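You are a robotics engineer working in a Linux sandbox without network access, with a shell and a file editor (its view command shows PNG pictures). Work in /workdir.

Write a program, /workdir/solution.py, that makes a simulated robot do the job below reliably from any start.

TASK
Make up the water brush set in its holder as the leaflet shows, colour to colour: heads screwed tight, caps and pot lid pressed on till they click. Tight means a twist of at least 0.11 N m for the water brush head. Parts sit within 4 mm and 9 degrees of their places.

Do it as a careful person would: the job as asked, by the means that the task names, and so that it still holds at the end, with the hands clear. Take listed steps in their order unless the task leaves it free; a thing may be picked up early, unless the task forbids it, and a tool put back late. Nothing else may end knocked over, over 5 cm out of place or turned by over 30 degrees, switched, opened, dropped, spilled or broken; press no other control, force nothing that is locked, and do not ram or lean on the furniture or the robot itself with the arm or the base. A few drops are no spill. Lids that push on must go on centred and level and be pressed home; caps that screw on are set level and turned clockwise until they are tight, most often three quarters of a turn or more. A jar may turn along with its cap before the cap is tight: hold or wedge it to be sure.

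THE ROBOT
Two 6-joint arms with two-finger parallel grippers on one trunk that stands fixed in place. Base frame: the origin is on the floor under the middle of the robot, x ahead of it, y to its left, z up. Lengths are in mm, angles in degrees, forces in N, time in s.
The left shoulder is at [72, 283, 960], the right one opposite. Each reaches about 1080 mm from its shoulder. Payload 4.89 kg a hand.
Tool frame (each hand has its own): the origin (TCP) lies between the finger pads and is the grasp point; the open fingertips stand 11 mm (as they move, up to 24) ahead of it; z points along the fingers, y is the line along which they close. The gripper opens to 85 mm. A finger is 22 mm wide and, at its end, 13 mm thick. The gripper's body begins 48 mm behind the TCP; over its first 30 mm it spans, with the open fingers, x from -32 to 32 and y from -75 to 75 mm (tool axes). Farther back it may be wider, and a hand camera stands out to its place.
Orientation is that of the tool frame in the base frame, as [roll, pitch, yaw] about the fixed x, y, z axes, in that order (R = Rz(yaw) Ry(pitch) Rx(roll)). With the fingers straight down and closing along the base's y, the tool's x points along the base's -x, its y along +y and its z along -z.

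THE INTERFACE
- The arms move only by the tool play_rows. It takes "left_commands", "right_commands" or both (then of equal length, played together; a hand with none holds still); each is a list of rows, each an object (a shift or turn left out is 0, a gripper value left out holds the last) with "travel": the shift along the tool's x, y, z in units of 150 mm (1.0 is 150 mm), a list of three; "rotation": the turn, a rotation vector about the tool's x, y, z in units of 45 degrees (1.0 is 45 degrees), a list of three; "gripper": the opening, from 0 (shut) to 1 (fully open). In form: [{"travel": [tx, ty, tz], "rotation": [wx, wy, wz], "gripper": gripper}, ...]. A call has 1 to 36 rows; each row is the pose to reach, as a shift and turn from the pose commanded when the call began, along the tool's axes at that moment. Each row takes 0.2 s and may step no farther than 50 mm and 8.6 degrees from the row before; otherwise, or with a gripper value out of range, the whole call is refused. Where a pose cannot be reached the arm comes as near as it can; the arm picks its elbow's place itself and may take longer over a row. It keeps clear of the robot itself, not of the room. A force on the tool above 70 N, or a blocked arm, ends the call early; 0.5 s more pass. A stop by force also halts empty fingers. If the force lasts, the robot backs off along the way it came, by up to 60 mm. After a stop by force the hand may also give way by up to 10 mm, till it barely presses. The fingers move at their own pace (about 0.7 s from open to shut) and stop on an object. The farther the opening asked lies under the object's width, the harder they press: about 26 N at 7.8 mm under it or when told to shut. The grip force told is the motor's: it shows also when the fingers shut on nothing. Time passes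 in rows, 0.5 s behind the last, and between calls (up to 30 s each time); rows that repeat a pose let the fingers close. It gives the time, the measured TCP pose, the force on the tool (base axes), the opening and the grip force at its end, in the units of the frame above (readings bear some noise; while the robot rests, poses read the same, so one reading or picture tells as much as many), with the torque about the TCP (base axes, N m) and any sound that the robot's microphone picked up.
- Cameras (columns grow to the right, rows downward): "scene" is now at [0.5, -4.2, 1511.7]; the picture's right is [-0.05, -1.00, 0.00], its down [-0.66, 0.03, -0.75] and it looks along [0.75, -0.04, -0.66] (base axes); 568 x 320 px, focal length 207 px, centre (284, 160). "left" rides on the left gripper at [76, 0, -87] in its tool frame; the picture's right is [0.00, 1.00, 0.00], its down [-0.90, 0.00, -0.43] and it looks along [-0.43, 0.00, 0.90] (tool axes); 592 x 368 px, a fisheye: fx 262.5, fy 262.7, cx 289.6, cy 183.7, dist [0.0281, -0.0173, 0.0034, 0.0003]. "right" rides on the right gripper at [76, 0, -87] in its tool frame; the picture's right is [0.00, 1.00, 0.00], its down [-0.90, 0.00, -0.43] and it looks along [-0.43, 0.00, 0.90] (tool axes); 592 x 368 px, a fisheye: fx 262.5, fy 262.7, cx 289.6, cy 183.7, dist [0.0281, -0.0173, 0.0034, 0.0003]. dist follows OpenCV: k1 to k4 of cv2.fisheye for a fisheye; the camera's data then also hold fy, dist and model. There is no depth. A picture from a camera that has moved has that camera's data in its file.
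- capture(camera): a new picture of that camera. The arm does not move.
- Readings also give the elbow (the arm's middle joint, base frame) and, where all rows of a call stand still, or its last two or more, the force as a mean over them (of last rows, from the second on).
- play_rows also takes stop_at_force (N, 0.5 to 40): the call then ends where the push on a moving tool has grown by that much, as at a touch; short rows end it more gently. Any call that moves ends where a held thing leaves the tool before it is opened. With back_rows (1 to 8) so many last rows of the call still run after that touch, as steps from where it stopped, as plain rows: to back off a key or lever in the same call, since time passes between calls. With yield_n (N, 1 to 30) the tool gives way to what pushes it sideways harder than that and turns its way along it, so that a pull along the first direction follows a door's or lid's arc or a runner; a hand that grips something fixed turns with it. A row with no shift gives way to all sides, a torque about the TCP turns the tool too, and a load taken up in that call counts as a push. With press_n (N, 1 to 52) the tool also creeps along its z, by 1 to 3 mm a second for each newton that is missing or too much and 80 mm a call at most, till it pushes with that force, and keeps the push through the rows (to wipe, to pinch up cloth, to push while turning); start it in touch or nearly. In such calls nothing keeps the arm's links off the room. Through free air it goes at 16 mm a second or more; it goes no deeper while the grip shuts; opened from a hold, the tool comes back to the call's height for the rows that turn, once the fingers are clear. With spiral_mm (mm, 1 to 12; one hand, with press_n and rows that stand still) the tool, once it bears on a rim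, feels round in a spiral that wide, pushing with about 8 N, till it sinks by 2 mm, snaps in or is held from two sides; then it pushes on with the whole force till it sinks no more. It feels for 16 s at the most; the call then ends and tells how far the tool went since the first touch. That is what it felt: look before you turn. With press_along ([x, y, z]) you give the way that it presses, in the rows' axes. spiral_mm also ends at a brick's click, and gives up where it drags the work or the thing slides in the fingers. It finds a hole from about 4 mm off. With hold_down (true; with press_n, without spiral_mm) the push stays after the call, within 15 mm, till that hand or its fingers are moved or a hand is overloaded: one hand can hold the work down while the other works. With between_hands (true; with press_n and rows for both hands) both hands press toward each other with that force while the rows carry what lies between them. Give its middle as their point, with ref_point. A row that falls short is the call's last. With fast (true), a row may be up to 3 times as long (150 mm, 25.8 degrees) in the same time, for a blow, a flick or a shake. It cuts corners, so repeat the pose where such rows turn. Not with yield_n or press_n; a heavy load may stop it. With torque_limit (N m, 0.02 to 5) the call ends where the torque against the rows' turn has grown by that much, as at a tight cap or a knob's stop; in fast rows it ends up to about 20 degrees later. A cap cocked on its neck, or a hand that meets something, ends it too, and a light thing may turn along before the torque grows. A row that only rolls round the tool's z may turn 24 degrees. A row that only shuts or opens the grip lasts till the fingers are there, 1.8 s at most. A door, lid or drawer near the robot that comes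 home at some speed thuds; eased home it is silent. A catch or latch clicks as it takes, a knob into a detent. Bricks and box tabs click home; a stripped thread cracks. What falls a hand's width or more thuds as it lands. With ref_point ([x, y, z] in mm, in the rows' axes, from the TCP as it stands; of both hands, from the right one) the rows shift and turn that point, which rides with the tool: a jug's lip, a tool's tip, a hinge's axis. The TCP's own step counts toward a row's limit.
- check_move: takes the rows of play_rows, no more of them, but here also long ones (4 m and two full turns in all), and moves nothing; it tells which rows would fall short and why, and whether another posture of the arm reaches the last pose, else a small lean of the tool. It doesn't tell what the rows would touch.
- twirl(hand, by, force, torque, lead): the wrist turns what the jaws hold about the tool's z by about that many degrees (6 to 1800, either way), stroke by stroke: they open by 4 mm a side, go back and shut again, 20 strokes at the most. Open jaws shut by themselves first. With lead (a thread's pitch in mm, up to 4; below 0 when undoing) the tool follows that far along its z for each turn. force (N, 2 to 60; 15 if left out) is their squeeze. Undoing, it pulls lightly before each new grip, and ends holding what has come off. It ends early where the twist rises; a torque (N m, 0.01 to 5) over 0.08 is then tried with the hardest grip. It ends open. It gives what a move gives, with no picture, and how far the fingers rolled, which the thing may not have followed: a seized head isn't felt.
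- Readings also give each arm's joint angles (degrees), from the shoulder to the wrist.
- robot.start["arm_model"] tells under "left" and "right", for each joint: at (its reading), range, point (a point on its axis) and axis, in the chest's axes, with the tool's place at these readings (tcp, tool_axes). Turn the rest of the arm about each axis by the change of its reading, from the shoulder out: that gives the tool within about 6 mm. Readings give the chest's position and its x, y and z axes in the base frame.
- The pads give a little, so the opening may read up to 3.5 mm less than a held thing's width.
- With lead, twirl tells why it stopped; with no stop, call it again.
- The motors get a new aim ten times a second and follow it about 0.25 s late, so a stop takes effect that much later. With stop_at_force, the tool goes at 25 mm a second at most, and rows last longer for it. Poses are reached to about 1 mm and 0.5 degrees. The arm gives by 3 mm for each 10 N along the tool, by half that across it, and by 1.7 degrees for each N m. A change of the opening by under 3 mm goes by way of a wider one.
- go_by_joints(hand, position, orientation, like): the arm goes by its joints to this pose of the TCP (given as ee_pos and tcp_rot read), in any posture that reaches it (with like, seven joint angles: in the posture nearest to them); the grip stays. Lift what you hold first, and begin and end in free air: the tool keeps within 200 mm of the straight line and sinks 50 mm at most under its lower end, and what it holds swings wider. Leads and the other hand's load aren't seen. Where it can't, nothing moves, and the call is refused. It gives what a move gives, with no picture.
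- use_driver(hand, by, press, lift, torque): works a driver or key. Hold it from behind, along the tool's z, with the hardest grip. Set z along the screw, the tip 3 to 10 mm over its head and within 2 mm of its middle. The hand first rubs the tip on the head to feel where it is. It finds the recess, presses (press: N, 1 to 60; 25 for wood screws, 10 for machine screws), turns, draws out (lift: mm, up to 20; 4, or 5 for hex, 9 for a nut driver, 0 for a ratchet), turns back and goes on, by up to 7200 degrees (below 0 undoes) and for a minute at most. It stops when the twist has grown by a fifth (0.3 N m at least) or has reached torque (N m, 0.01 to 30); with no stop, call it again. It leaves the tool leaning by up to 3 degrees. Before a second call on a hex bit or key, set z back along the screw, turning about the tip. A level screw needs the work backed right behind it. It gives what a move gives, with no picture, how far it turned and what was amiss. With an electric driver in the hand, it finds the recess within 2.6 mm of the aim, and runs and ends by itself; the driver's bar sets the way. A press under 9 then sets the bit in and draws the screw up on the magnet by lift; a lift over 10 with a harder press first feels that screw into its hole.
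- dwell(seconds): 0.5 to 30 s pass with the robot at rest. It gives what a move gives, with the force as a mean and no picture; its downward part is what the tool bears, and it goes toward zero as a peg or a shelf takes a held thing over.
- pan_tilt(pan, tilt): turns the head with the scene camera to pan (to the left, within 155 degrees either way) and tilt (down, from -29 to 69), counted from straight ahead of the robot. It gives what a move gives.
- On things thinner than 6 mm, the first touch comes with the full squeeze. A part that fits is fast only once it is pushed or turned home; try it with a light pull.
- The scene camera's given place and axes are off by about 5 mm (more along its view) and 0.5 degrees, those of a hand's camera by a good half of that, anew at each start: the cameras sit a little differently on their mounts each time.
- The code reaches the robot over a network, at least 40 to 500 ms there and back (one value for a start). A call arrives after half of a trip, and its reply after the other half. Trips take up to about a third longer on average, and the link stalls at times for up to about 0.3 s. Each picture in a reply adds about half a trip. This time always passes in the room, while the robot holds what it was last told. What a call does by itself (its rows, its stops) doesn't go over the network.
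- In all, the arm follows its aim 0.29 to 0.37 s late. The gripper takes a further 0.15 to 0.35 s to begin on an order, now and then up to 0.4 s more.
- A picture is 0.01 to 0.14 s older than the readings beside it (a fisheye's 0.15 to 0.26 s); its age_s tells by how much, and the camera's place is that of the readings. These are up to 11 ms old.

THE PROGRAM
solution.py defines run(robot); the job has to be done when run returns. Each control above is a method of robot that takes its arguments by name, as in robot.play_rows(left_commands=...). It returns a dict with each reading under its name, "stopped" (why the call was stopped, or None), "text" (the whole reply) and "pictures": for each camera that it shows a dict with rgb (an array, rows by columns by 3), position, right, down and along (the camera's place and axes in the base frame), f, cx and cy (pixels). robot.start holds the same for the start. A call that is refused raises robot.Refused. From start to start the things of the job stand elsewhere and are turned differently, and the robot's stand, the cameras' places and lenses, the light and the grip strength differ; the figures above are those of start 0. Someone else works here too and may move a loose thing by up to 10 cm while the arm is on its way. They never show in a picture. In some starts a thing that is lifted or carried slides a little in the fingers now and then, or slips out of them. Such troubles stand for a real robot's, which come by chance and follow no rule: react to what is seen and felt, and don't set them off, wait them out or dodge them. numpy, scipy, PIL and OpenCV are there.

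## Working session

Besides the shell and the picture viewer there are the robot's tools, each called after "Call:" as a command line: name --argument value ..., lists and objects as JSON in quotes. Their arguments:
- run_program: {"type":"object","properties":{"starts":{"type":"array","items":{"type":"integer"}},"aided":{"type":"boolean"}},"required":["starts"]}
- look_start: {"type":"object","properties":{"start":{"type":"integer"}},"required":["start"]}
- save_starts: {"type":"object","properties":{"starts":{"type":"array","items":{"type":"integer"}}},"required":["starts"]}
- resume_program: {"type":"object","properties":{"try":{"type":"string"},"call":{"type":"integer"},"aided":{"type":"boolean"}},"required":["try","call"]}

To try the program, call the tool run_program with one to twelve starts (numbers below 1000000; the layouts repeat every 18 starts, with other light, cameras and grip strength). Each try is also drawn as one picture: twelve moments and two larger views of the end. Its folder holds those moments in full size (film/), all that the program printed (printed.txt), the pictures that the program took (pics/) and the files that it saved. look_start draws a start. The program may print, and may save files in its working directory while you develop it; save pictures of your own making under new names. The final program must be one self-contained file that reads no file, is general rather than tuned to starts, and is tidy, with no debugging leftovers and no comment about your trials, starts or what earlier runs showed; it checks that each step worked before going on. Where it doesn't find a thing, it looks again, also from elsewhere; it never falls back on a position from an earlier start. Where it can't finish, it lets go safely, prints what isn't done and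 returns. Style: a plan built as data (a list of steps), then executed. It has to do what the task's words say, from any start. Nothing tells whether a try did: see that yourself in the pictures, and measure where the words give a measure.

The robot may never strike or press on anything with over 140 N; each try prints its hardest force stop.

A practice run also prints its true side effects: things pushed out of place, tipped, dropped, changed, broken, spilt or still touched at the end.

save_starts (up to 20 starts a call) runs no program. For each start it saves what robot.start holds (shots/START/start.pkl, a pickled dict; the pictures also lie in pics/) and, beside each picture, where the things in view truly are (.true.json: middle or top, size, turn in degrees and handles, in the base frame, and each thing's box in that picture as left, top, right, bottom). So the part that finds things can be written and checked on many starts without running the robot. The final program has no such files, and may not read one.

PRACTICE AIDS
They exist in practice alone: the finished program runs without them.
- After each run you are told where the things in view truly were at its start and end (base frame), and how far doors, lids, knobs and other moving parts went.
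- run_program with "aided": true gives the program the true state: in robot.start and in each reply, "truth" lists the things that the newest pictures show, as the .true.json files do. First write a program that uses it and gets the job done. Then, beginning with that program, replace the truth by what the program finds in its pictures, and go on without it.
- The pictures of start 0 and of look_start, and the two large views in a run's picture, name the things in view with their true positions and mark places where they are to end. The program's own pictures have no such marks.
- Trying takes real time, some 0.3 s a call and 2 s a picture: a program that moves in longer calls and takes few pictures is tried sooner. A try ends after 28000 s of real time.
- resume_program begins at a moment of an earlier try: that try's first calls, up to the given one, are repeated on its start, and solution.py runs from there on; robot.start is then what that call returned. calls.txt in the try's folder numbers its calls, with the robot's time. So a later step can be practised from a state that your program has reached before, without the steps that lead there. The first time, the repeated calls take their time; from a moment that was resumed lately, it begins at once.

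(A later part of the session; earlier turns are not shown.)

View /workdir/pics/t.png

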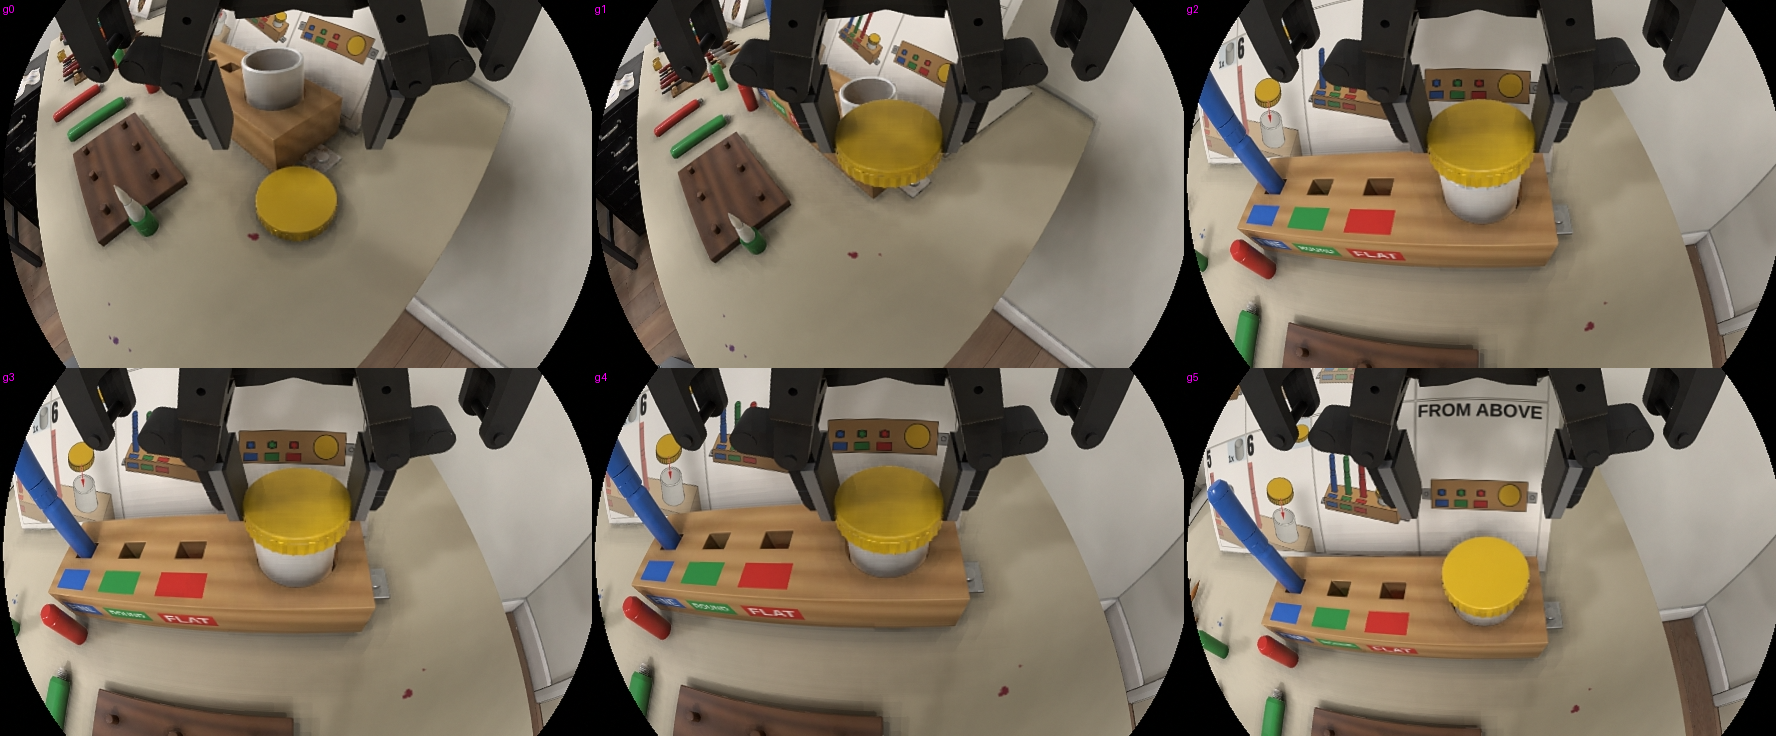

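```bash
cd /workdir; mkdir -p src; cat > src/a_core.py <<'EOF'
"""Makes up the water brush set: barrels, heads, caps, pot and lid, in the leaflet's order.

Lengths are in mm, angles in degrees, forces in N and torques in N m. A pose is a 4 x 4 matrix.
A part's own z runs from its foot to its top.
"""
from dataclasses import dataclass
from functools import lru_cache
from itertools import product

import cv2
import numpy as np
from scipy.optimize import least_squares
from scipy.spatial.transform import Rotation


class Setback(Exception):
    """A step did not work; it may work after a fresh look."""


# ---------------------------------------------------------------- geometry

X, Y, Z = np.eye(3)
DOWN = np.diag([-1.0, 1.0, -1.0])


def vec(*values):
    return np.array(values, float)


def unit(v):
    return v / np.maximum(np.linalg.norm(v, axis=-1, keepdims=True), 1e-9)


def turn(axis_angle):
    return cv2.Rodrigues(np.radians(axis_angle))[0]


def turn_of(rotation):
    return Rotation.from_matrix(rotation).as_rotvec(degrees=True)


def pose(position=(0, 0, 0), rotation=np.eye(3)):
    matrix = np.eye(4)
    matrix[:3, :3], matrix[:3, 3] = rotation, position
    return matrix


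def inverse(p):
    return pose(-p[:3, :3].T @ p[:3, 3], p[:3, :3].T)


def carry(p, points):
    """The points of a frame at pose p, in the outer frame."""
    return np.asarray(points, float) @ p[:3, :3].T + p[:3, 3]


def shifted(p, offset):
    return pose(p[:3, 3] + offset, p[:3, :3])


def swung(p, centre, angle):
    """Pose p turned about the vertical through centre."""
    rotation = turn(angle * Z)
    return pose(centre - rotation @ centre, rotation) @ p


def bearing(v):
    return np.degrees(np.arctan2(v[1], v[0]))


def toward(heading):
    return vec(np.cos(np.radians(heading)), np.sin(np.radians(heading)), 0)


def attitude(heading, lean, camera_up=False):
    """Fingers down, then leant to point towards heading; they close on a level line."""
    return turn(heading * Z) @ turn(-lean * Y) @ DOWN @ turn(180.0 * camera_up * Z)


def lean_and_twist(rotation):
    axis = np.cross(-Z, rotation[:, 2])
    lean = unit(axis) * np.degrees(np.arctan2(np.linalg.norm(axis), -rotation[2, 2]))
    return lean, bearing((turn(-lean) @ rotation @ DOWN)[:, 0])


def box_corners(low, high):
    return np.array(list(product(*zip(low, high))), float)


# ---------------------------------------------------------------- the hands

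FULL_GAP = 85.0
PAD_HALF_WIDTH = 11.0


def fingertip(gap):
    """How far the fingertips stand ahead of the TCP at this opening."""
    return np.sqrt(57.15 ** 2 - (gap / 2 - 6) ** 2) - 33


def hand_boxes(gap):
    """The hand's solid parts as boxes (low corner, high corner) in the tool frame."""
    half, tip = gap / 2, fingertip(gap)
    finger = [((-11, half, tip - 38), (11, half + 7, tip)),
              ((-10, half + 7, tip - 38), (10, half + 13, tip - 6)),
              ((-13, half, tip - 56), (13, half + 16, tip - 36)),
              ((-11, half + 16, tip - 56), (11, half + 33, tip - 42)),
              ((-19, min(half, 8), -80), (19, half + 14, tip - 56)),
              ((-13, 60, -92), (13, 76, -34))]
    mirrored = [((a[0], -b[1], a[2]), (b[0], -a[1], b[2])) for a, b in finger]
    body = [((-32, -38, -98), (32, 38, -48)), ((-38, -38, -200), (38, 38, -98)),
            ((-56, -19, -121), (-30, 19, -80)), ((38, -13, -124), (97, 13, -80))]
    return finger + mirrored + body


@lru_cache(None)
def hand_skin(gap):
    """Points all over the hand's surface, closer together near the fingertips."""
    points = []
    for low, high in hand_boxes(gap):
        pitch = 4.0 if high[2] > -33 else 9.0
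        grid = np.array(list(product(*(np.linspace(a, b, int((b - a) / pitch) + 2)
                                       for a, b in zip(low, high)))))
        points.append(grid[(np.isclose(grid, low) | np.isclose(grid, high)).any(1)])
    return np.vstack(points)


def pinch(point, heading, lean, width, camera_up=False):
    """The tool pose that puts the lowest edge of the pads on either side of point."""
    corner = attitude(heading, lean) @ vec(PAD_HALF_WIDTH, 0, fingertip(width))
    return pose(point - corner, attitude(heading, lean, camera_up))


class Arm:
    """One arm: its readings, its reach and its moves."""

    MAX_ROWS, ROW_TURN = 36, 7.5
    MAX_ROLL, ELBOW_SPARE, WRIST_SPARE = 168.0, 8.0, 25.0

    def __init__(self, robot, name):
        self.robot, self.name, self.reply = robot, name, robot.start
        self.sounds = ""
        model = robot.start["arm_model"][name]
        chest = vec(*robot.start["chest position"])
        point, axis = np.array(model["point"]) + chest, np.array(model["axis"])
        tcp, across = model["tcp"] + chest, axis[1]
        wrist = point[5] + (tcp - point[5]) @ axis[5] * axis[5]
        self.root = vec(*point[0, :2], point[1, 2])
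        self.sideways = (wrist - point[0]) @ across
        self.hand_length = np.linalg.norm(tcp - wrist)
        self.wrist_length = np.linalg.norm(wrist - point[5])
        self.span = sum(np.linalg.norm(np.cross(point[b] - point[a], across))
                        for a, b in ((1, 3), (3, 4)))
        self.rest = pose(self.root + vec(500, 0, 40), DOWN)

    def reading(self, what):
        return self.reply[f"{self.name}_{what}"]

    @property
    def pose(self):
        rotation = Rotation.from_euler("xyz", self.reading("tcp_rot"), degrees=True)
        return pose(self.reading("ee_pos"), rotation.as_matrix())

    @property
    def gap(self):
        return self.reading("finger_gap")

    def posture(self, p):
        """The arm's bearing, its spare reach, its wrist's bend and its roll at tool pose p."""
        wrist = p[:3, 3] - self.hand_length * p[:3, 2] - self.root
        angle = bearing(wrist) - np.degrees(np.arcsin(self.sideways / np.hypot(*wrist[:2])))
        link = np.cross(p[:3, 2], toward(angle + 90))
        bend = np.degrees(np.arcsin(min(np.linalg.norm(link), 1)))
        link = unit(link)
        joint = wrist - self.wrist_length * link
        spare = self.span - np.hypot(joint @ toward(angle), joint[2])
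        roll = np.degrees(np.arctan2(np.cross(p[:3, 0], link) @ p[:3, 2], -link @ p[:3, 0]))
        return angle, spare, bend, roll

    def reaches(self, *poses):
        return all(spare > self.ELBOW_SPARE and bend > self.WRIST_SPARE and abs(roll) < self.MAX_ROLL
                   for _, spare, bend, roll in map(self.posture, poses))

    def within_reach(self, p):
        """Pose p, drawn in towards the shoulder as far as needed."""
        while self.posture(p)[1] < 3 * self.ELBOW_SPARE:
            p = shifted(p, -5 * toward(bearing(p[:3, 3] - self.root)))
        return p

    def line(self, start, goal, step):
        """Poses from start to goal, rolling the way that the wrist's range allows."""
        (lean0, twist0), (lean1, twist1) = lean_and_twist(start[:3, :3]), lean_and_twist(goal[:3, :3])
        before, after = self.posture(start), self.posture(goal)
        wanted = after[0] - before[0] - after[3] + before[3]
        twist = wanted + (twist1 - twist0 - wanted + 180) % 360 - 180
        travel = goal[:3, 3] - start[:3, 3]
        swing = np.linalg.norm(lean1 - lean0) + abs(twist)
        count = int(max(np.linalg.norm(travel) / step, swing / self.ROW_TURN)) + 1
        paces = np.ones(count) if count < 3 else np.r_[0.5, np.ones(count - 1), 0.5]
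        return [pose(start[:3, 3] + t * travel,
                     turn(lean0 + t * (lean1 - lean0)) @ turn((twist0 + t * twist) * Z) @ DOWN)
                for t in np.cumsum(paces) / paces.sum()]

    def note(self, reply):
        self.reply = reply
        self.sounds += " " + str(reply.get("heard", ""))
        return reply["stopped"]

    def play(self, poses, gap=None, **options):
        """Runs through the poses. Gives the reason if the move ended early."""
        for first in range(0, len(poses), self.MAX_ROWS):
            here = inverse(self.pose)
            rows = [{"travel": (step[:3, 3] / 150).tolist(), "rotation": (turn_of(step[:3, :3]) / 45).tolist()}
                    for step in (here @ p for p in poses[first:first + self.MAX_ROWS])]
            if gap is not None:
                rows[0]["gripper"] = gap / FULL_GAP
            stopped = self.note(self.robot.play_rows(**{f"{self.name}_commands": rows}, **options))
            if stopped:
                return stopped
        return None

    def move(self, goal, step=40.0, gap=None, settle=0):
        stopped = self.play(self.line(self.pose, goal, step) + [goal] * settle, gap)
        if stopped:
            raise Setback(f"the {self.name} arm was stopped: {stopped}")

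    def trim(self, goal, point, tolerance=0.3):
        """Repeats a small move until this point of the tool frame is where goal puts it."""
        for _ in range(4):
            miss = carry(self.pose, point) - carry(goal, point)
            if np.linalg.norm(miss * (1, 1, 0.6)) < tolerance:
                return
            self.move(goal, step=10.0)

    def feel(self, goal, force, step):
        """Moves towards goal until something pushes back. Tells whether something did."""
        return bool(self.play(self.line(self.pose, goal, step), stop_at_force=force))

    def grip(self, gap):
        self.note(self.robot.play_rows(**{f"{self.name}_commands": [{"gripper": gap / FULL_GAP}] * 2}))

    def wait(self):
        self.note(self.robot.dwell(seconds=0.5))
EOF
cat src/a_core.py > solution.py; cat >> solution.py <<'EOF'
import pickle
def run(robot):
    arms={n:Arm(robot,n) for n in('left','right')}
    data=[]
    def snap(a,tag):
        o=robot.capture(camera=a.name); data.append(dict(tag=tag,cam=a.name,pic=o['pictures'][a.name],tool=a.pose,gap=a.gap,truth=o.get('truth')))
    L,R=arms['left'],arms['right']
    L.move(L.rest)
    R.move(pose((700,-20,1000),attitude(0,20)),settle=3); snap(R,'lookout')
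    T=[t for t in data[0]['truth'] if t['name'] in('notched board','thick brush','thin brush')]
    nb=[t for t in T if t['name']=='notched board']
    H=vec(*nb[0]['centre'])+vec(93,-325,0) if nb else vec(890,-20,0); H[2]=776
    V={'right':[((-130,-200,130),0,5),((-90,-190,130),-80,0),((-60,-80,90),50,42),((-70,-50,110),85,0),((-90,-20,110),0,8)],
       'left':[((-130,290,130),0,5),((-90,200,130),80,0),((-60,10,90),-50,42),((-70,0,110),-85,0),((-130,130,130),0,5),((-60,-20,100),20,12)]}
    for a in (R,L):
        for off,hd,ln in V[a.name]:
            a.move(a.within_reach(pose(H+off,attitude(hd,ln))),settle=3); snap(a,'survey')
        a.move(a.rest)
    pickle.dump(data,open('data.pkl','wb'))
    print(H,[(t['centre'],t['yaw'],t['size']) for d in data for t in d['truth'] if 'leaflet' in t['name']][:1])
EOF
```

```text
(no output)
```

Call:
run_program --starts '[1,2,3,4,5,6,8,9,12,13,14,15]' --aided true

```text
start 1: the program ran to its end; ended at 63 s after 27 calls; force stops 0; side effects: none; picture: runs/014_start1/film.png
truly, at the start (base frame, mm): water brush barrel middle [853.0, 96.0, 746.0], turned -81.0 degrees; water brush barrel middle [810.0, 46.0, 746.0], turned -85.0 degrees; water brush barrel middle [922.0, 151.0, 746.0], turned -100.0 degrees; water pot middle [795.0, -223.0, 761.0], turned -89.0 degrees; water brush head middle [742.0, -234.0, 763.0], turned 127.0 degrees; water brush cap middle [735.0, -44.0, 760.0], turned -152.0 degrees; water brush head middle [874.0, 8.0, 763.0], turned -23.0 degrees; water brush cap middle [835.0, -153.0, 760.0], turned -105.0 degrees; water brush head middle [729.0, -111.0, 762.0], turned -110.0 degrees; water brush cap middle [749.0, -163.0, 760.0], turned -9.0 degrees; water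 pot lid middle [899.0, -229.0, 746.0], turned 4.0 degrees; thin brush middle [862.0, 233.0, 755.0], turned -90.0 degrees; thick brush middle [862.0, 260.0, 757.0], turned -90.0 degrees; thick brush middle [862.0, 289.0, 757.0], turned -90.0 degrees; notched board middle [847.0, 305.0, 748.0], turned -90.0 degrees; thin brush middle [862.0, 320.0, 755.0], turned -90.0 degrees
truly, at the end (base frame, mm): water brush barrel middle [853.0, 96.0, 746.0], turned -81.0 degrees; water brush barrel middle [810.0, 46.0, 746.0], turned -85.0 degrees; water brush barrel middle [922.0, 151.0, 746.0], turned -100.0 degrees; water pot middle [795.0, -223.0, 761.0], turned -89.0 degrees; water brush head middle [742.0, -234.0, 763.0], turned 127.0 degrees; water brush cap middle [735.0, -44.0, 760.0], turned -152.0 degrees; water brush head middle [874.0, 8.0, 763.0], turned -23.0 degrees; water brush cap middle [835.0, -153.0, 760.0], turned -105.0 degrees; water brush head middle [729.0, -111.0, 762.0], turned -110.0 degrees; water brush cap middle [749.0, -163.0, 760.0], turned -9.0 degrees; water pot lid middle [899.0, -229.0, 746.0], turned 4.0 degrees; brass knob middle [772.0, 485.0, 750.0], turned -90.0 degrees; thick brush middle [862.0, 376.0, 757.0], turned -90.0 degrees; thin brush middle [862.0, 349.0, 755.0], turned -90.0 degrees; thin brush middle [862.0, 320.0, 755.0], turned -90.0 degrees; notched board middle [847.0, 305.0, 748.0], turned -90.0 degrees
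[890. -20. 776.] [([1090.0, -27.0, 873.0], -89.0, [420.0, 193.0, 265.0])]

start 2: the program ran to its end; ended at 66 s after 27 calls; force stops 0; side effects: none; picture: runs/014_start2/film.png
truly, at the start (base frame, mm): water brush barrel middle [732.0, 91.0, 746.0], turned -95.0 degrees; water brush barrel middle [802.0, 25.0, 746.0], turned -94.0 degrees; water brush barrel middle [780.0, 181.0, 746.0], turned -101.0 degrees; water pot middle [721.0, -207.0, 761.0], turned 83.0 degrees; water brush head middle [771.0, -210.0, 763.0], turned -75.0 degrees; water brush cap middle [776.0, 137.0, 760.0], turned 22.0 degrees; water brush head middle [861.0, 143.0, 763.0], turned -120.0 degrees; water brush cap middle [849.0, -250.0, 760.0], turned 147.0 degrees; water brush head middle [701.0, -155.0, 762.0], turned 121.0 degrees; water brush cap middle [813.0, 58.0, 760.0], turned 131.0 degrees; water pot lid middle [829.0, -184.0, 746.0], turned -103.0 degrees; peg board middle [762.0, -65.0, 747.0], turned -90.0 degrees; thin brush middle [812.0, 233.0, 755.0], turned -90.0 degrees; thick brush middle [812.0, 260.0, 757.0], turned -90.0 degrees; thick brush middle [812.0, 289.0, 757.0], turned -90.0 degrees; notched board middle [797.0, 305.0, 748.0], turned -90.0 degrees
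truly, at the end (base frame, mm): water brush barrel middle [732.0, 91.0, 746.0], turned -95.0 degrees; water brush barrel middle [802.0, 25.0, 746.0], turned -94.0 degrees; water brush barrel middle [780.0, 181.0, 746.0], turned -101.0 degrees; water pot middle [721.0, -207.0, 761.0], turned 83.0 degrees; water brush head middle [771.0, -210.0, 763.0], turned -75.0 degrees; water brush cap middle [776.0, 137.0, 760.0], turned 22.0 degrees; water brush head middle [861.0, 143.0, 763.0], turned -120.0 degrees; water brush cap middle [849.0, -250.0, 760.0], turned 147.0 degrees; water brush head middle [701.0, -155.0, 762.0], turned 121.0 degrees; water brush cap middle [813.0, 58.0, 760.0], turned 131.0 degrees; water pot lid middle [829.0, -184.0, 746.0], turned -103.0 degrees; brass knob middle [722.0, 485.0, 750.0], turned -90.0 degrees; thick brush middle [812.0, 376.0, 757.0], turned -90.0 degrees; thin brush middle [812.0, 349.0, 755.0], turned -90.0 degrees; thin brush middle [812.0, 320.0, 755.0], turned -90.0 degrees; notched board middle [797.0, 305.0, 748.0], turned -90.0 degrees
[890. -20. 776.] [([1027.0, -58.0, 873.0], -94.0, [420.0, 193.0, 265.0])]

start 3: the program ran to its end; ended at 59 s after 27 calls; force stops 0; side effects: none; picture: runs/014_start3/film.png
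truly, at the start (base frame, mm): water brush barrel middle [741.0, 101.0, 746.0], turned -92.0 degrees; water brush barrel middle [689.0, 44.0, 746.0], turned -71.0 degrees; water brush barrel middle [770.0, 160.0, 746.0], turned -114.0 degrees; water pot middle [650.0, -193.0, 761.0], turned 25.0 degrees; water brush head middle [833.0, -219.0, 763.0], turned 135.0 degrees; water brush cap middle [735.0, -196.0, 760.0], turned -99.0 degrees; water brush head middle [782.0, -121.0, 763.0], turned -91.0 degrees; water brush cap middle [884.0, -229.0, 760.0], turned -178.0 degrees; water brush head middle [693.0, 140.0, 762.0], turned 167.0 degrees; water brush cap middle [766.0, 59.0, 760.0], turned -143.0 degrees; water pot lid middle [754.0, -227.0, 746.0], turned -75.0 degrees; thick brush middle [762.0, 260.0, 757.0], turned -90.0 degrees; thin brush middle [762.0, 233.0, 755.0], turned -90.0 degrees; thick brush middle [762.0, 289.0, 757.0], turned -90.0 degrees; thin brush middle [762.0, 320.0, 755.0], turned -90.0 degrees; notched board middle [747.0, 305.0, 748.0], turned -90.0 degrees
truly, at the end (base frame, mm): water brush barrel middle [741.0, 101.0, 746.0], turned -92.0 degrees; water brush barrel middle [689.0, 44.0, 746.0], turned -71.0 degrees; water brush barrel middle [770.0, 160.0, 746.0], turned -114.0 degrees; water pot middle [650.0, -193.0, 761.0], turned 25.0 degrees; water brush head middle [833.0, -219.0, 763.0], turned 135.0 degrees; water brush cap middle [735.0, -196.0, 760.0], turned -99.0 degrees; water brush head middle [782.0, -121.0, 763.0], turned -91.0 degrees; water brush cap middle [884.0, -229.0, 760.0], turned -178.0 degrees; water brush head middle [693.0, 140.0, 762.0], turned 167.0 degrees; water brush cap middle [766.0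, 59.0, 760.0], turned -143.0 degrees; water pot lid middle [754.0, -227.0, 746.0], turned -75.0 degrees; brass knob middle [672.0, 485.0, 750.0], turned -90.0 degrees; thick brush middle [762.0, 376.0, 757.0], turned -90.0 degrees; thin brush middle [762.0, 349.0, 755.0], turned -90.0 degrees; thin brush middle [762.0, 320.0, 755.0], turned -90.0 degrees; notched board middle [747.0, 305.0, 748.0], turned -90.0 degrees
[890. -20. 776.] [([978.0, 40.0, 873.0], -88.0, [420.0, 193.0, 265.0])]

start 4: the program ran to its end; ended at 57 s after 27 calls; force stops 0; side effects: none; picture: runs/014_start4/film.png
truly, at the start (base frame, mm): water brush barrel middle [852.0, 185.0, 746.0], turned -85.0 degrees; water brush barrel middle [834.0, 87.0, 746.0], turned -59.0 degrees; water brush barrel middle [742.0, 178.0, 746.0], turned -70.0 degrees; water pot middle [712.0, -219.0, 761.0], turned -158.0 degrees; water brush head middle [715.0, 65.0, 763.0], turned 173.0 degrees; water brush cap middle [843.0, -90.0, 760.0], turned -147.0 degrees; water brush head middle [778.0, -196.0, 763.0], turned 80.0 degrees; water brush cap middle [782.0, -257.0, 760.0], turned -177.0 degrees; water brush head middle [755.0, 68.0, 762.0], turned -88.0 degrees; water brush cap middle [703.0, -166.0, 760.0], turned -97.0 degrees; water pot lid middle [845.0, -200.0, 746.0], turned 54.0 degrees; thick brush middle [812.0, 289.0, 757.0], turned -90.0 degrees; thick brush middle [812.0, 260.0, 757.0], turned -90.0 degrees; thin brush middle [812.0, 320.0, 755.0], turned -90.0 degrees; thin brush middle [812.0, 233.0, 755.0], turned -90.0 degrees; notched board middle [797.0, 305.0, 748.0], turned -90.0 degrees
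truly, at the end (base frame, mm): water brush barrel middle [852.0, 185.0, 746.0], turned -85.0 degrees; water brush barrel middle [834.0, 87.0, 746.0], turned -59.0 degrees; water brush barrel middle [742.0, 178.0, 746.0], turned -70.0 degrees; water pot middle [712.0, -219.0, 761.0], turned -158.0 degrees; water brush head middle [715.0, 65.0, 763.0], turned 173.0 degrees; water brush cap middle [843.0, -90.0, 760.0], turned -147.0 degrees; water brush head middle [778.0, -196.0, 763.0], turned 80.0 degrees; water brush cap middle [782.0, -257.0, 760.0], turned -177.0 degrees; water brush head middle [755.0, 68.0, 762.0], turned -88.0 degrees; water brush cap middle [703.0, -166.0, 760.0], turned -97.0 degrees; water pot lid middle [845.0, -200.0, 746.0], turned 54.0 degrees; brass knob middle [722.0, 485.0, 750.0], turned -90.0 degrees; thick brush middle [812.0, 376.0, 757.0], turned -90.0 degrees; thin brush middle [812.0, 349.0, 755.0], turned -90.0 degrees; thin brush middle [812.0, 320.0, 755.0], turned -90.0 degrees; notched board middle [797.0, 305.0, 748.0], turned -90.0 degrees
[890. -20. 776.] [([1034.0, -11.0, 873.0], -92.0, [420.0, 193.0, 265.0])]

start 5: the program ran to its end; ended at 67 s after 27 calls; force stops 0; side effects: none; picture: runs/014_start5/film.png
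truly, at the start (base frame, mm): water brush barrel middle [687.0, 50.0, 746.0], turned -94.0 degrees; water brush barrel middle [750.0, -12.0, 746.0], turned -91.0 degrees; water brush barrel middle [808.0, 112.0, 746.0], turned -89.0 degrees; water pot middle [682.0, -264.0, 761.0], turned 162.0 degrees; water brush head middle [765.0, -57.0, 763.0], turned -29.0 degrees; water brush cap middle [663.0, -24.0, 760.0], turned 10.0 degrees; water brush head middle [787.0, -302.0, 763.0], turned -13.0 degrees; water brush cap middle [642.0, -203.0, 760.0], turned 98.0 degrees; water brush head middle [738.0, 99.0, 762.0], turned 86.0 degrees; water brush cap middle [693.0, 109.0, 760.0], turned 54.0 degrees; water pot lid middle [840.0, -289.0, 746.0], turned 90.0 degrees; peg board middle [712.0, -115.0, 747.0], turned -90.0 degrees; thick brush middle [762.0, 210.0, 757.0], turned -90.0 degrees; thick brush middle [762.0, 239.0, 757.0], turned -90.0 degrees; thin brush middle [762.0, 183.0, 755.0], turned -90.0 degrees; notched board middle [747.0, 255.0, 748.0], turned -90.0 degrees
truly, at the end (base frame, mm): water brush barrel middle [687.0, 50.0, 746.0], turned -94.0 degrees; water brush barrel middle [750.0, -12.0, 746.0], turned -91.0 degrees; water brush barrel middle [808.0, 112.0, 746.0], turned -89.0 degrees; water pot middle [682.0, -264.0, 761.0], turned 162.0 degrees; water brush head middle [765.0, -57.0, 763.0], turned -29.0 degrees; water brush cap middle [663.0, -24.0, 760.0], turned 10.0 degrees; water brush head middle [787.0, -302.0, 763.0], turned -13.0 degrees; water brush cap middle [642.0, -203.0, 760.0], turned 98.0 degrees; water brush head middle [738.0, 99.0, 762.0], turned 86.0 degrees; water brush cap middle [693.0, 109.0, 760.0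], turned 54.0 degrees; water pot lid middle [840.0, -289.0, 746.0], turned 90.0 degrees; brass knob middle [672.0, 435.0, 750.0], turned -90.0 degrees; spacer sleeve middle [732.0, 545.0, 760.0], turned -90.0 degrees; thick brush middle [762.0, 326.0, 757.0], turned -90.0 degrees; thin brush middle [762.0, 299.0, 755.0], turned -90.0 degrees; thin brush middle [762.0, 270.0, 755.0], turned -90.0 degrees
[890. -20. 776.] [([987.0, -102.0, 873.0], -91.0, [420.0, 193.0, 265.0])]

start 6: the program ran to its end; ended at 58 s after 27 calls; force stops 0; side effects: none; picture: runs/014_start6/film.png
truly, at the start (base frame, mm): water brush barrel middle [853.0, 179.0, 746.0], turned -87.0 degrees; water brush barrel middle [760.0, 41.0, 746.0], turned -94.0 degrees; water brush barrel middle [866.0, 119.0, 746.0], turned -84.0 degrees; water pot middle [697.0, -183.0, 761.0], turned 90.0 degrees; water brush head middle [731.0, 120.0, 763.0], turned 131.0 degrees; water brush cap middle [785.0, 135.0, 760.0], turned -64.0 degrees; water brush head middle [766.0, -82.0, 771.0], turned -22.0 degrees; water brush cap middle [724.0, -260.0, 760.0], turned -111.0 degrees; water brush head middle [809.0, 27.0, 762.0], turned -36.0 degrees; water brush cap middle [774.0, 96.0, 760.0], turned 71.0 degrees; water pot lid middle [808.0, -208.0, 746.0], turned -124.0 degrees; thin brush middle [812.0, 233.0, 755.0], turned -90.0 degrees; thick brush middle [812.0, 260.0, 757.0], turned -90.0 degrees; peg board middle [794.0, -63.0, 747.0], turned -94.0 degrees; thick brush middle [812.0, 289.0, 757.0], turned -90.0 degrees; notched board middle [797.0, 305.0, 748.0], turned -90.0 degrees
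truly, at the end (base frame, mm): water brush barrel middle [853.0, 179.0, 746.0], turned -87.0 degrees; water brush barrel middle [760.0, 41.0, 746.0], turned -94.0 degrees; water brush barrel middle [866.0, 119.0, 746.0], turned -84.0 degrees; water pot middle [697.0, -183.0, 761.0], turned 90.0 degrees; water brush head middle [731.0, 120.0, 763.0], turned 131.0 degrees; water brush cap middle [785.0, 135.0, 760.0], turned -64.0 degrees; water brush head middle [766.0, -82.0, 771.0], turned -22.0 degrees; water brush cap middle [724.0, -260.0, 760.0], turned -111.0 degrees; water brush head middle [809.0, 27.0, 762.0], turned -36.0 degrees; water brush cap middle [774.0, 96.0, 760.0], turned 71.0 degrees; water pot lid middle [808.0, -208.0, 746.0], turned -124.0 degrees; brass knob middle [722.0, 485.0, 750.0], turned -90.0 degrees; thick brush middle [812.0, 376.0, 757.0], turned -90.0 degrees; thin brush middle [812.0, 349.0, 755.0], turned -90.0 degrees; thin brush middle [812.0, 320.0, 755.0], turned -90.0 degrees; notched board middle [797.0, 305.0, 748.0], turned -90.0 degrees
[890. -20. 776.] [([1042.0, -29.0, 873.0], -88.0, [420.0, 193.0, 265.0])]

start 8: the program ran to its end; ended at 58 s after 27 calls; force stops 0; side effects: none; picture: runs/014_start8/film.png
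truly, at the start (base frame, mm): water brush barrel middle [772.0, 142.0, 746.0], turned -94.0 degrees; water brush barrel middle [760.0, 95.0, 746.0], turned -98.0 degrees; water brush barrel middle [820.0, 187.0, 746.0], turned -87.0 degrees; water pot middle [732.0, -176.0, 761.0], turned 100.0 degrees; water brush head middle [720.0, -108.0, 763.0], turned 72.0 degrees; water brush cap middle [879.0, -209.0, 760.0], turned 82.0 degrees; water brush head middle [742.0, 211.0, 763.0], turned -99.0 degrees; water brush cap middle [849.0, 130.0, 760.0], turned -155.0 degrees; water brush head middle [691.0, 52.0, 762.0], turned -5.0 degrees; water brush cap middle [729.0, -15.0, 768.0], turned -66.0 degrees; water pot lid middle [825.0, -233.0, 746.0], turned 147.0 degrees; thin brush middle [812.0, 370.0, 755.0], turned -90.0 degrees; thick brush middle [812.0, 339.0, 757.0], turned -90.0 degrees; thin brush middle [812.0, 399.0, 755.0], turned -90.0 degrees; thick brush middle [812.0, 426.0, 757.0], turned -90.0 degrees; thick brush middle [812.0, 310.0, 757.0], turned -90.0 degrees
truly, at the end (base frame, mm): water brush barrel middle [772.0, 142.0, 746.0], turned -94.0 degrees; water brush barrel middle [760.0, 95.0, 746.0], turned -98.0 degrees; water brush barrel middle [820.0, 187.0, 746.0], turned -87.0 degrees; water pot middle [732.0, -176.0, 761.0], turned 100.0 degrees; water brush head middle [720.0, -108.0, 763.0], turned 72.0 degrees; water brush cap middle [879.0, -209.0, 760.0], turned 82.0 degrees; water brush head middle [742.0, 211.0, 763.0], turned -99.0 degrees; water brush cap middle [849.0, 130.0, 760.0], turned -155.0 degrees; water brush head middle [691.0, 52.0, 762.0], turned -5.0 degrees; water brush cap middle [729.0, -15.0, 768.0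], turned -66.0 degrees; water pot lid middle [825.0, -233.0, 746.0], turned 147.0 degrees; brass knob middle [722.0, 535.0, 750.0], turned -90.0 degrees; thick brush middle [812.0, 426.0, 757.0], turned -90.0 degrees; thin brush middle [812.0, 399.0, 755.0], turned -90.0 degrees; thin brush middle [812.0, 370.0, 755.0], turned -90.0 degrees; notched board middle [797.0, 355.0, 748.0], turned -90.0 degrees
[890. -20. 776.] [([1028.0, 31.0, 873.0], -85.0, [420.0, 193.0, 265.0])]

start 9: the program ran to its end; ended at 70 s after 27 calls; force stops 0; side effects: none; picture: runs/014_start9/film.png
truly, at the start (base frame, mm): water brush barrel middle [733.0, 78.0, 746.0], turned -91.0 degrees; water brush barrel middle [732.0, 34.0, 746.0], turned -88.0 degrees; water brush barrel middle [863.0, 107.0, 746.0], turned -96.0 degrees; water pot middle [718.0, -198.0, 761.0], turned 104.0 degrees; water brush head middle [857.0, -275.0, 763.0], turned -177.0 degrees; water brush cap middle [733.0, 110.0, 748.0], turned -148.0 degrees; water brush head middle [741.0, 168.0, 763.0], turned 59.0 degrees; water brush cap middle [780.0, -210.0, 760.0], turned -125.0 degrees; water brush head middle [831.0, -145.0, 762.0], turned -102.0 degrees; water brush cap middle [694.0, -21.0, 748.0], turned 88.0 degrees; water pot lid middle [834.0, -208.0, 746.0], turned -70.0 degrees; thin brush middle [812.0, 233.0, 755.0], turned -90.0 degrees; thick brush middle [812.0, 260.0, 757.0], turned -90.0 degrees; thick brush middle [812.0, 289.0, 757.0], turned -90.0 degrees; peg board middle [752.0, -64.0, 747.0], turned -95.0 degrees; notched board middle [797.0, 305.0, 748.0], turned -90.0 degrees
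truly, at the end (base frame, mm): water brush barrel middle [733.0, 78.0, 746.0], turned -91.0 degrees; water brush barrel middle [732.0, 34.0, 746.0], turned -88.0 degrees; water brush barrel middle [863.0, 107.0, 746.0], turned -96.0 degrees; water pot middle [718.0, -198.0, 761.0], turned 104.0 degrees; water brush head middle [857.0, -275.0, 763.0], turned -177.0 degrees; water brush cap middle [733.0, 110.0, 748.0], turned -148.0 degrees; water brush head middle [741.0, 168.0, 763.0], turned 59.0 degrees; water brush cap middle [780.0, -210.0, 760.0], turned -125.0 degrees; water brush head middle [831.0, -145.0, 762.0], turned -102.0 degrees; water brush cap middle [694.0, -21.0, 748.0], turned 88.0 degrees; water pot lid middle [834.0, -208.0, 746.0], turned -70.0 degrees; brass knob middle [722.0, 485.0, 750.0], turned -90.0 degrees; thick brush middle [812.0, 376.0, 757.0], turned -90.0 degrees; thin brush middle [812.0, 349.0, 755.0], turned -90.0 degrees; thin brush middle [812.0, 320.0, 755.0], turned -90.0 degrees; notched board middle [797.0, 305.0, 748.0], turned -90.0 degrees
[890. -20. 776.] [([1025.0, 53.0, 873.0], -89.0, [420.0, 193.0, 265.0])]

start 12: the program ran to its end; ended at 65 s after 27 calls; force stops 0; side effects: none; picture: runs/014_start12/film.png
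truly, at the start (base frame, mm): water brush barrel middle [710.0, 144.0, 746.0], turned -87.0 degrees; water brush barrel middle [737.0, 87.0, 746.0], turned -90.0 degrees; water brush barrel middle [703.0, 211.0, 746.0], turned -114.0 degrees; water pot middle [705.0, -122.0, 761.0], turned -179.0 degrees; water brush head middle [673.0, 85.0, 747.0], turned 9.0 degrees; water brush cap middle [669.0, -13.0, 768.0], turned 101.0 degrees; water brush head middle [801.0, 162.0, 763.0], turned -123.0 degrees; water brush cap middle [678.0, 171.0, 760.0], turned -92.0 degrees; water brush head middle [769.0, 208.0, 762.0], turned 174.0 degrees; water brush cap middle [835.0, -176.0, 760.0], turned 15.0 degrees; water pot lid middle [734.0, -201.0, 746.0], turned 24.0 degrees; peg board middle [681.0, -13.0, 747.0], turned -79.0 degrees; brass knob middle [672.0, 535.0, 750.0], turned -90.0 degrees; thin brush middle [762.0, 370.0, 755.0], turned -90.0 degrees; thick brush middle [762.0, 339.0, 757.0], turned -90.0 degrees; thin brush middle [762.0, 399.0, 755.0], turned -90.0 degrees
truly, at the end (base frame, mm): water brush barrel middle [710.0, 144.0, 746.0], turned -87.0 degrees; water brush barrel middle [737.0, 87.0, 746.0], turned -90.0 degrees; water brush barrel middle [703.0, 211.0, 746.0], turned -114.0 degrees; water pot middle [705.0, -122.0, 761.0], turned -179.0 degrees; water brush head middle [673.0, 85.0, 747.0], turned 9.0 degrees; water brush cap middle [669.0, -13.0, 768.0], turned 101.0 degrees; water brush head middle [801.0, 162.0, 763.0], turned -123.0 degrees; water brush cap middle [678.0, 171.0, 760.0], turned -92.0 degrees; water brush head middle [769.0, 208.0, 762.0], turned 174.0 degrees; water brush cap middle [835.0, -176.0, 760.0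], turned 15.0 degrees; water pot lid middle [734.0, -201.0, 746.0], turned 24.0 degrees; brass knob middle [672.0, 535.0, 750.0], turned -90.0 degrees; thick brush middle [762.0, 426.0, 757.0], turned -90.0 degrees; thin brush middle [762.0, 399.0, 755.0], turned -90.0 degrees; thin brush middle [762.0, 370.0, 755.0], turned -90.0 degrees; thick brush middle [762.0, 339.0, 757.0], turned -90.0 degrees
[890. -20. 776.] [([992.0, 68.0, 873.0], -89.0, [420.0, 193.0, 265.0])]

start 13: the program ran to its end; ended at 62 s after 27 calls; force stops 0; side effects: none; picture: runs/014_start13/film.png
truly, at the start (base frame, mm): water brush barrel middle [750.0, 105.0, 746.0], turned -91.0 degrees; water brush barrel middle [756.0, 15.0, 746.0], turned -128.0 degrees; water brush barrel middle [780.0, 165.0, 746.0], turned -93.0 degrees; water pot middle [694.0, -245.0, 761.0], turned 23.0 degrees; water brush head middle [687.0, 222.0, 763.0], turned 75.0 degrees; water brush cap middle [841.0, -7.0, 760.0], turned 70.0 degrees; water brush head middle [831.0, -223.0, 763.0], turned 22.0 degrees; water brush cap middle [871.0, -252.0, 760.0], turned -47.0 degrees; water brush head middle [691.0, 47.0, 762.0], turned -72.0 degrees; water brush cap middle [794.0, -189.0, 748.0], turned 10.0 degrees; water pot lid middle [772.0, -239.0, 746.0], turned -86.0 degrees; thick brush middle [812.0, 260.0, 757.0], turned -90.0 degrees; thin brush middle [812.0, 233.0, 755.0], turned -90.0 degrees; thick brush middle [812.0, 289.0, 757.0], turned -90.0 degrees; peg board middle [777.0, -107.0, 747.0], turned -72.0 degrees; thin brush middle [812.0, 320.0, 755.0], turned -90.0 degrees
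truly, at the end (base frame, mm): water brush barrel middle [750.0, 105.0, 746.0], turned -91.0 degrees; water brush barrel middle [756.0, 15.0, 746.0], turned -128.0 degrees; water brush barrel middle [780.0, 165.0, 746.0], turned -93.0 degrees; water pot middle [694.0, -245.0, 761.0], turned 23.0 degrees; water brush head middle [687.0, 222.0, 763.0], turned 75.0 degrees; water brush cap middle [841.0, -7.0, 760.0], turned 70.0 degrees; water brush head middle [831.0, -223.0, 763.0], turned 22.0 degrees; water brush cap middle [871.0, -252.0, 760.0], turned -47.0 degrees; water brush head middle [691.0, 47.0, 762.0], turned -72.0 degrees; water brush cap middle [794.0, -189.0, 748.0], turned 10.0 degrees; water pot lid middle [772.0, -239.0, 746.0], turned -86.0 degrees; brass knob middle [722.0, 485.0, 750.0], turned -90.0 degrees; thick brush middle [812.0, 376.0, 757.0], turned -90.0 degrees; thin brush middle [812.0, 349.0, 755.0], turned -90.0 degrees; thin brush middle [812.0, 320.0, 755.0], turned -90.0 degrees; notched board middle [797.0, 305.0, 748.0], turned -90.0 degrees
[890. -20. 776.] [([1032.0, -34.0, 873.0], -93.0, [420.0, 193.0, 265.0])]

start 14: the program ran to its end; ended at 58 s after 27 calls; force stops 0; side effects: none; picture: runs/014_start14/film.png
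truly, at the start (base frame, mm): water brush barrel middle [731.0, 46.0, 746.0], turned -92.0 degrees; water brush barrel middle [748.0, -4.0, 746.0], turned -94.0 degrees; water brush barrel middle [758.0, 128.0, 746.0], turned -91.0 degrees; water pot middle [726.0, -259.0, 761.0], turned -48.0 degrees; water brush head middle [879.0, 112.0, 763.0], turned -113.0 degrees; water brush cap middle [850.0, 48.0, 760.0], turned 23.0 degrees; water brush head middle [813.0, -251.0, 763.0], turned -31.0 degrees; water brush cap middle [813.0, 47.0, 760.0], turned 67.0 degrees; water brush cap middle [714.0, -81.0, 748.0], turned 92.0 degrees; water pot lid middle [878.0, -270.0, 746.0], turned -173.0 degrees; thin brush middle [812.0, 183.0, 755.0], turned -90.0 degrees; thick brush middle [812.0, 210.0, 757.0], turned -90.0 degrees; thick brush middle [812.0, 239.0, 757.0], turned -90.0 degrees; notched board middle [797.0, 255.0, 748.0], turned -90.0 degrees; thin brush middle [812.0, 270.0, 755.0], turned -90.0 degrees; thin brush middle [812.0, 299.0, 755.0], turned -90.0 degrees
truly, at the end (base frame, mm): water brush barrel middle [731.0, 46.0, 746.0], turned -92.0 degrees; water brush barrel middle [748.0, -4.0, 746.0], turned -94.0 degrees; water brush barrel middle [758.0, 128.0, 746.0], turned -91.0 degrees; water pot middle [726.0, -259.0, 761.0], turned -48.0 degrees; water brush head middle [879.0, 112.0, 763.0], turned -113.0 degrees; water brush cap middle [850.0, 48.0, 760.0], turned 23.0 degrees; water brush head middle [813.0, -251.0, 763.0], turned -31.0 degrees; water brush cap middle [813.0, 47.0, 760.0], turned 67.0 degrees; water brush head middle [818.0, -11.0, 762.0], turned 159.0 degrees; water brush cap middle [714.0, -81.0, 748.0], turned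 92.0 degrees; water pot lid middle [878.0, -270.0, 746.0], turned -173.0 degrees; brass knob middle [722.0, 435.0, 750.0], turned -90.0 degrees; spacer sleeve middle [782.0, 545.0, 760.0], turned -90.0 degrees; thick brush middle [812.0, 326.0, 757.0], turned -90.0 degrees; thin brush middle [812.0, 299.0, 755.0], turned -90.0 degrees; thin brush middle [812.0, 270.0, 755.0], turned -90.0 degrees
[890. -20. 776.] [([1025.0, -87.0, 873.0], -89.0, [420.0, 193.0, 265.0])]

start 15: the program ran to its end; ended at 58 s after 27 calls; force stops 0; side effects: none; picture: runs/014_start15/film.png
truly, at the start (base frame, mm): water brush barrel middle [791.0, 238.0, 746.0], turned -76.0 degrees; water brush barrel middle [760.0, 191.0, 746.0], turned -94.0 degrees; water brush barrel middle [859.0, 321.0, 746.0], turned -107.0 degrees; water pot middle [725.0, -45.0, 761.0], turned 60.0 degrees; water brush head middle [690.0, 77.0, 763.0], turned 67.0 degrees; water brush cap middle [816.0, 182.0, 760.0], turned 167.0 degrees; water brush head middle [774.0, 337.0, 763.0], turned 59.0 degrees; water brush cap middle [896.0, -92.0, 760.0], turned -82.0 degrees; water brush head middle [785.0, -9.0, 762.0], turned 72.0 degrees; water brush cap middle [842.0, 127.0, 760.0], turned 113.0 degrees; water pot lid middle [822.0, -86.0, 746.0], turned -96.0 degrees; peg board middle [762.0, 85.0, 747.0], turned -90.0 degrees; thick brush middle [812.0, 410.0, 757.0], turned -90.0 degrees; thin brush middle [812.0, 383.0, 755.0], turned -90.0 degrees; thick brush middle [812.0, 439.0, 757.0], turned -90.0 degrees; notched board middle [797.0, 455.0, 748.0], turned -90.0 degrees
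truly, at the end (base frame, mm): water brush barrel middle [791.0, 238.0, 746.0], turned -76.0 degrees; water brush barrel middle [760.0, 191.0, 746.0], turned -94.0 degrees; water brush barrel middle [859.0, 321.0, 746.0], turned -107.0 degrees; water pot middle [725.0, -45.0, 761.0], turned 60.0 degrees; water brush head middle [690.0, 77.0, 763.0], turned 67.0 degrees; water brush cap middle [816.0, 182.0, 760.0], turned 167.0 degrees; water brush head middle [774.0, 337.0, 763.0], turned 59.0 degrees; water brush cap middle [896.0, -92.0, 760.0], turned -82.0 degrees; water brush head middle [785.0, -9.0, 762.0], turned 72.0 degrees; water brush cap middle [842.0, 127.0, 760.0], turned 113.0 degrees; water pot lid middle [822.0, -86.0, 746.0], turned -96.0 degrees; thick brush middle [812.0, 410.0, 757.0], turned -90.0 degrees; thick brush middle [812.0, 439.0, 757.0], turned -90.0 degrees; thin brush middle [812.0, 383.0, 755.0], turned -90.0 degrees; notched board middle [797.0, 455.0, 748.0], turned -90.0 degrees; thin brush middle [812.0, 470.0, 755.0], turned -90.0 degrees
[890. 130. 776.] [([1046.0, 90.0, 873.0], -90.0, [420.0, 193.0, 265.0])]
```

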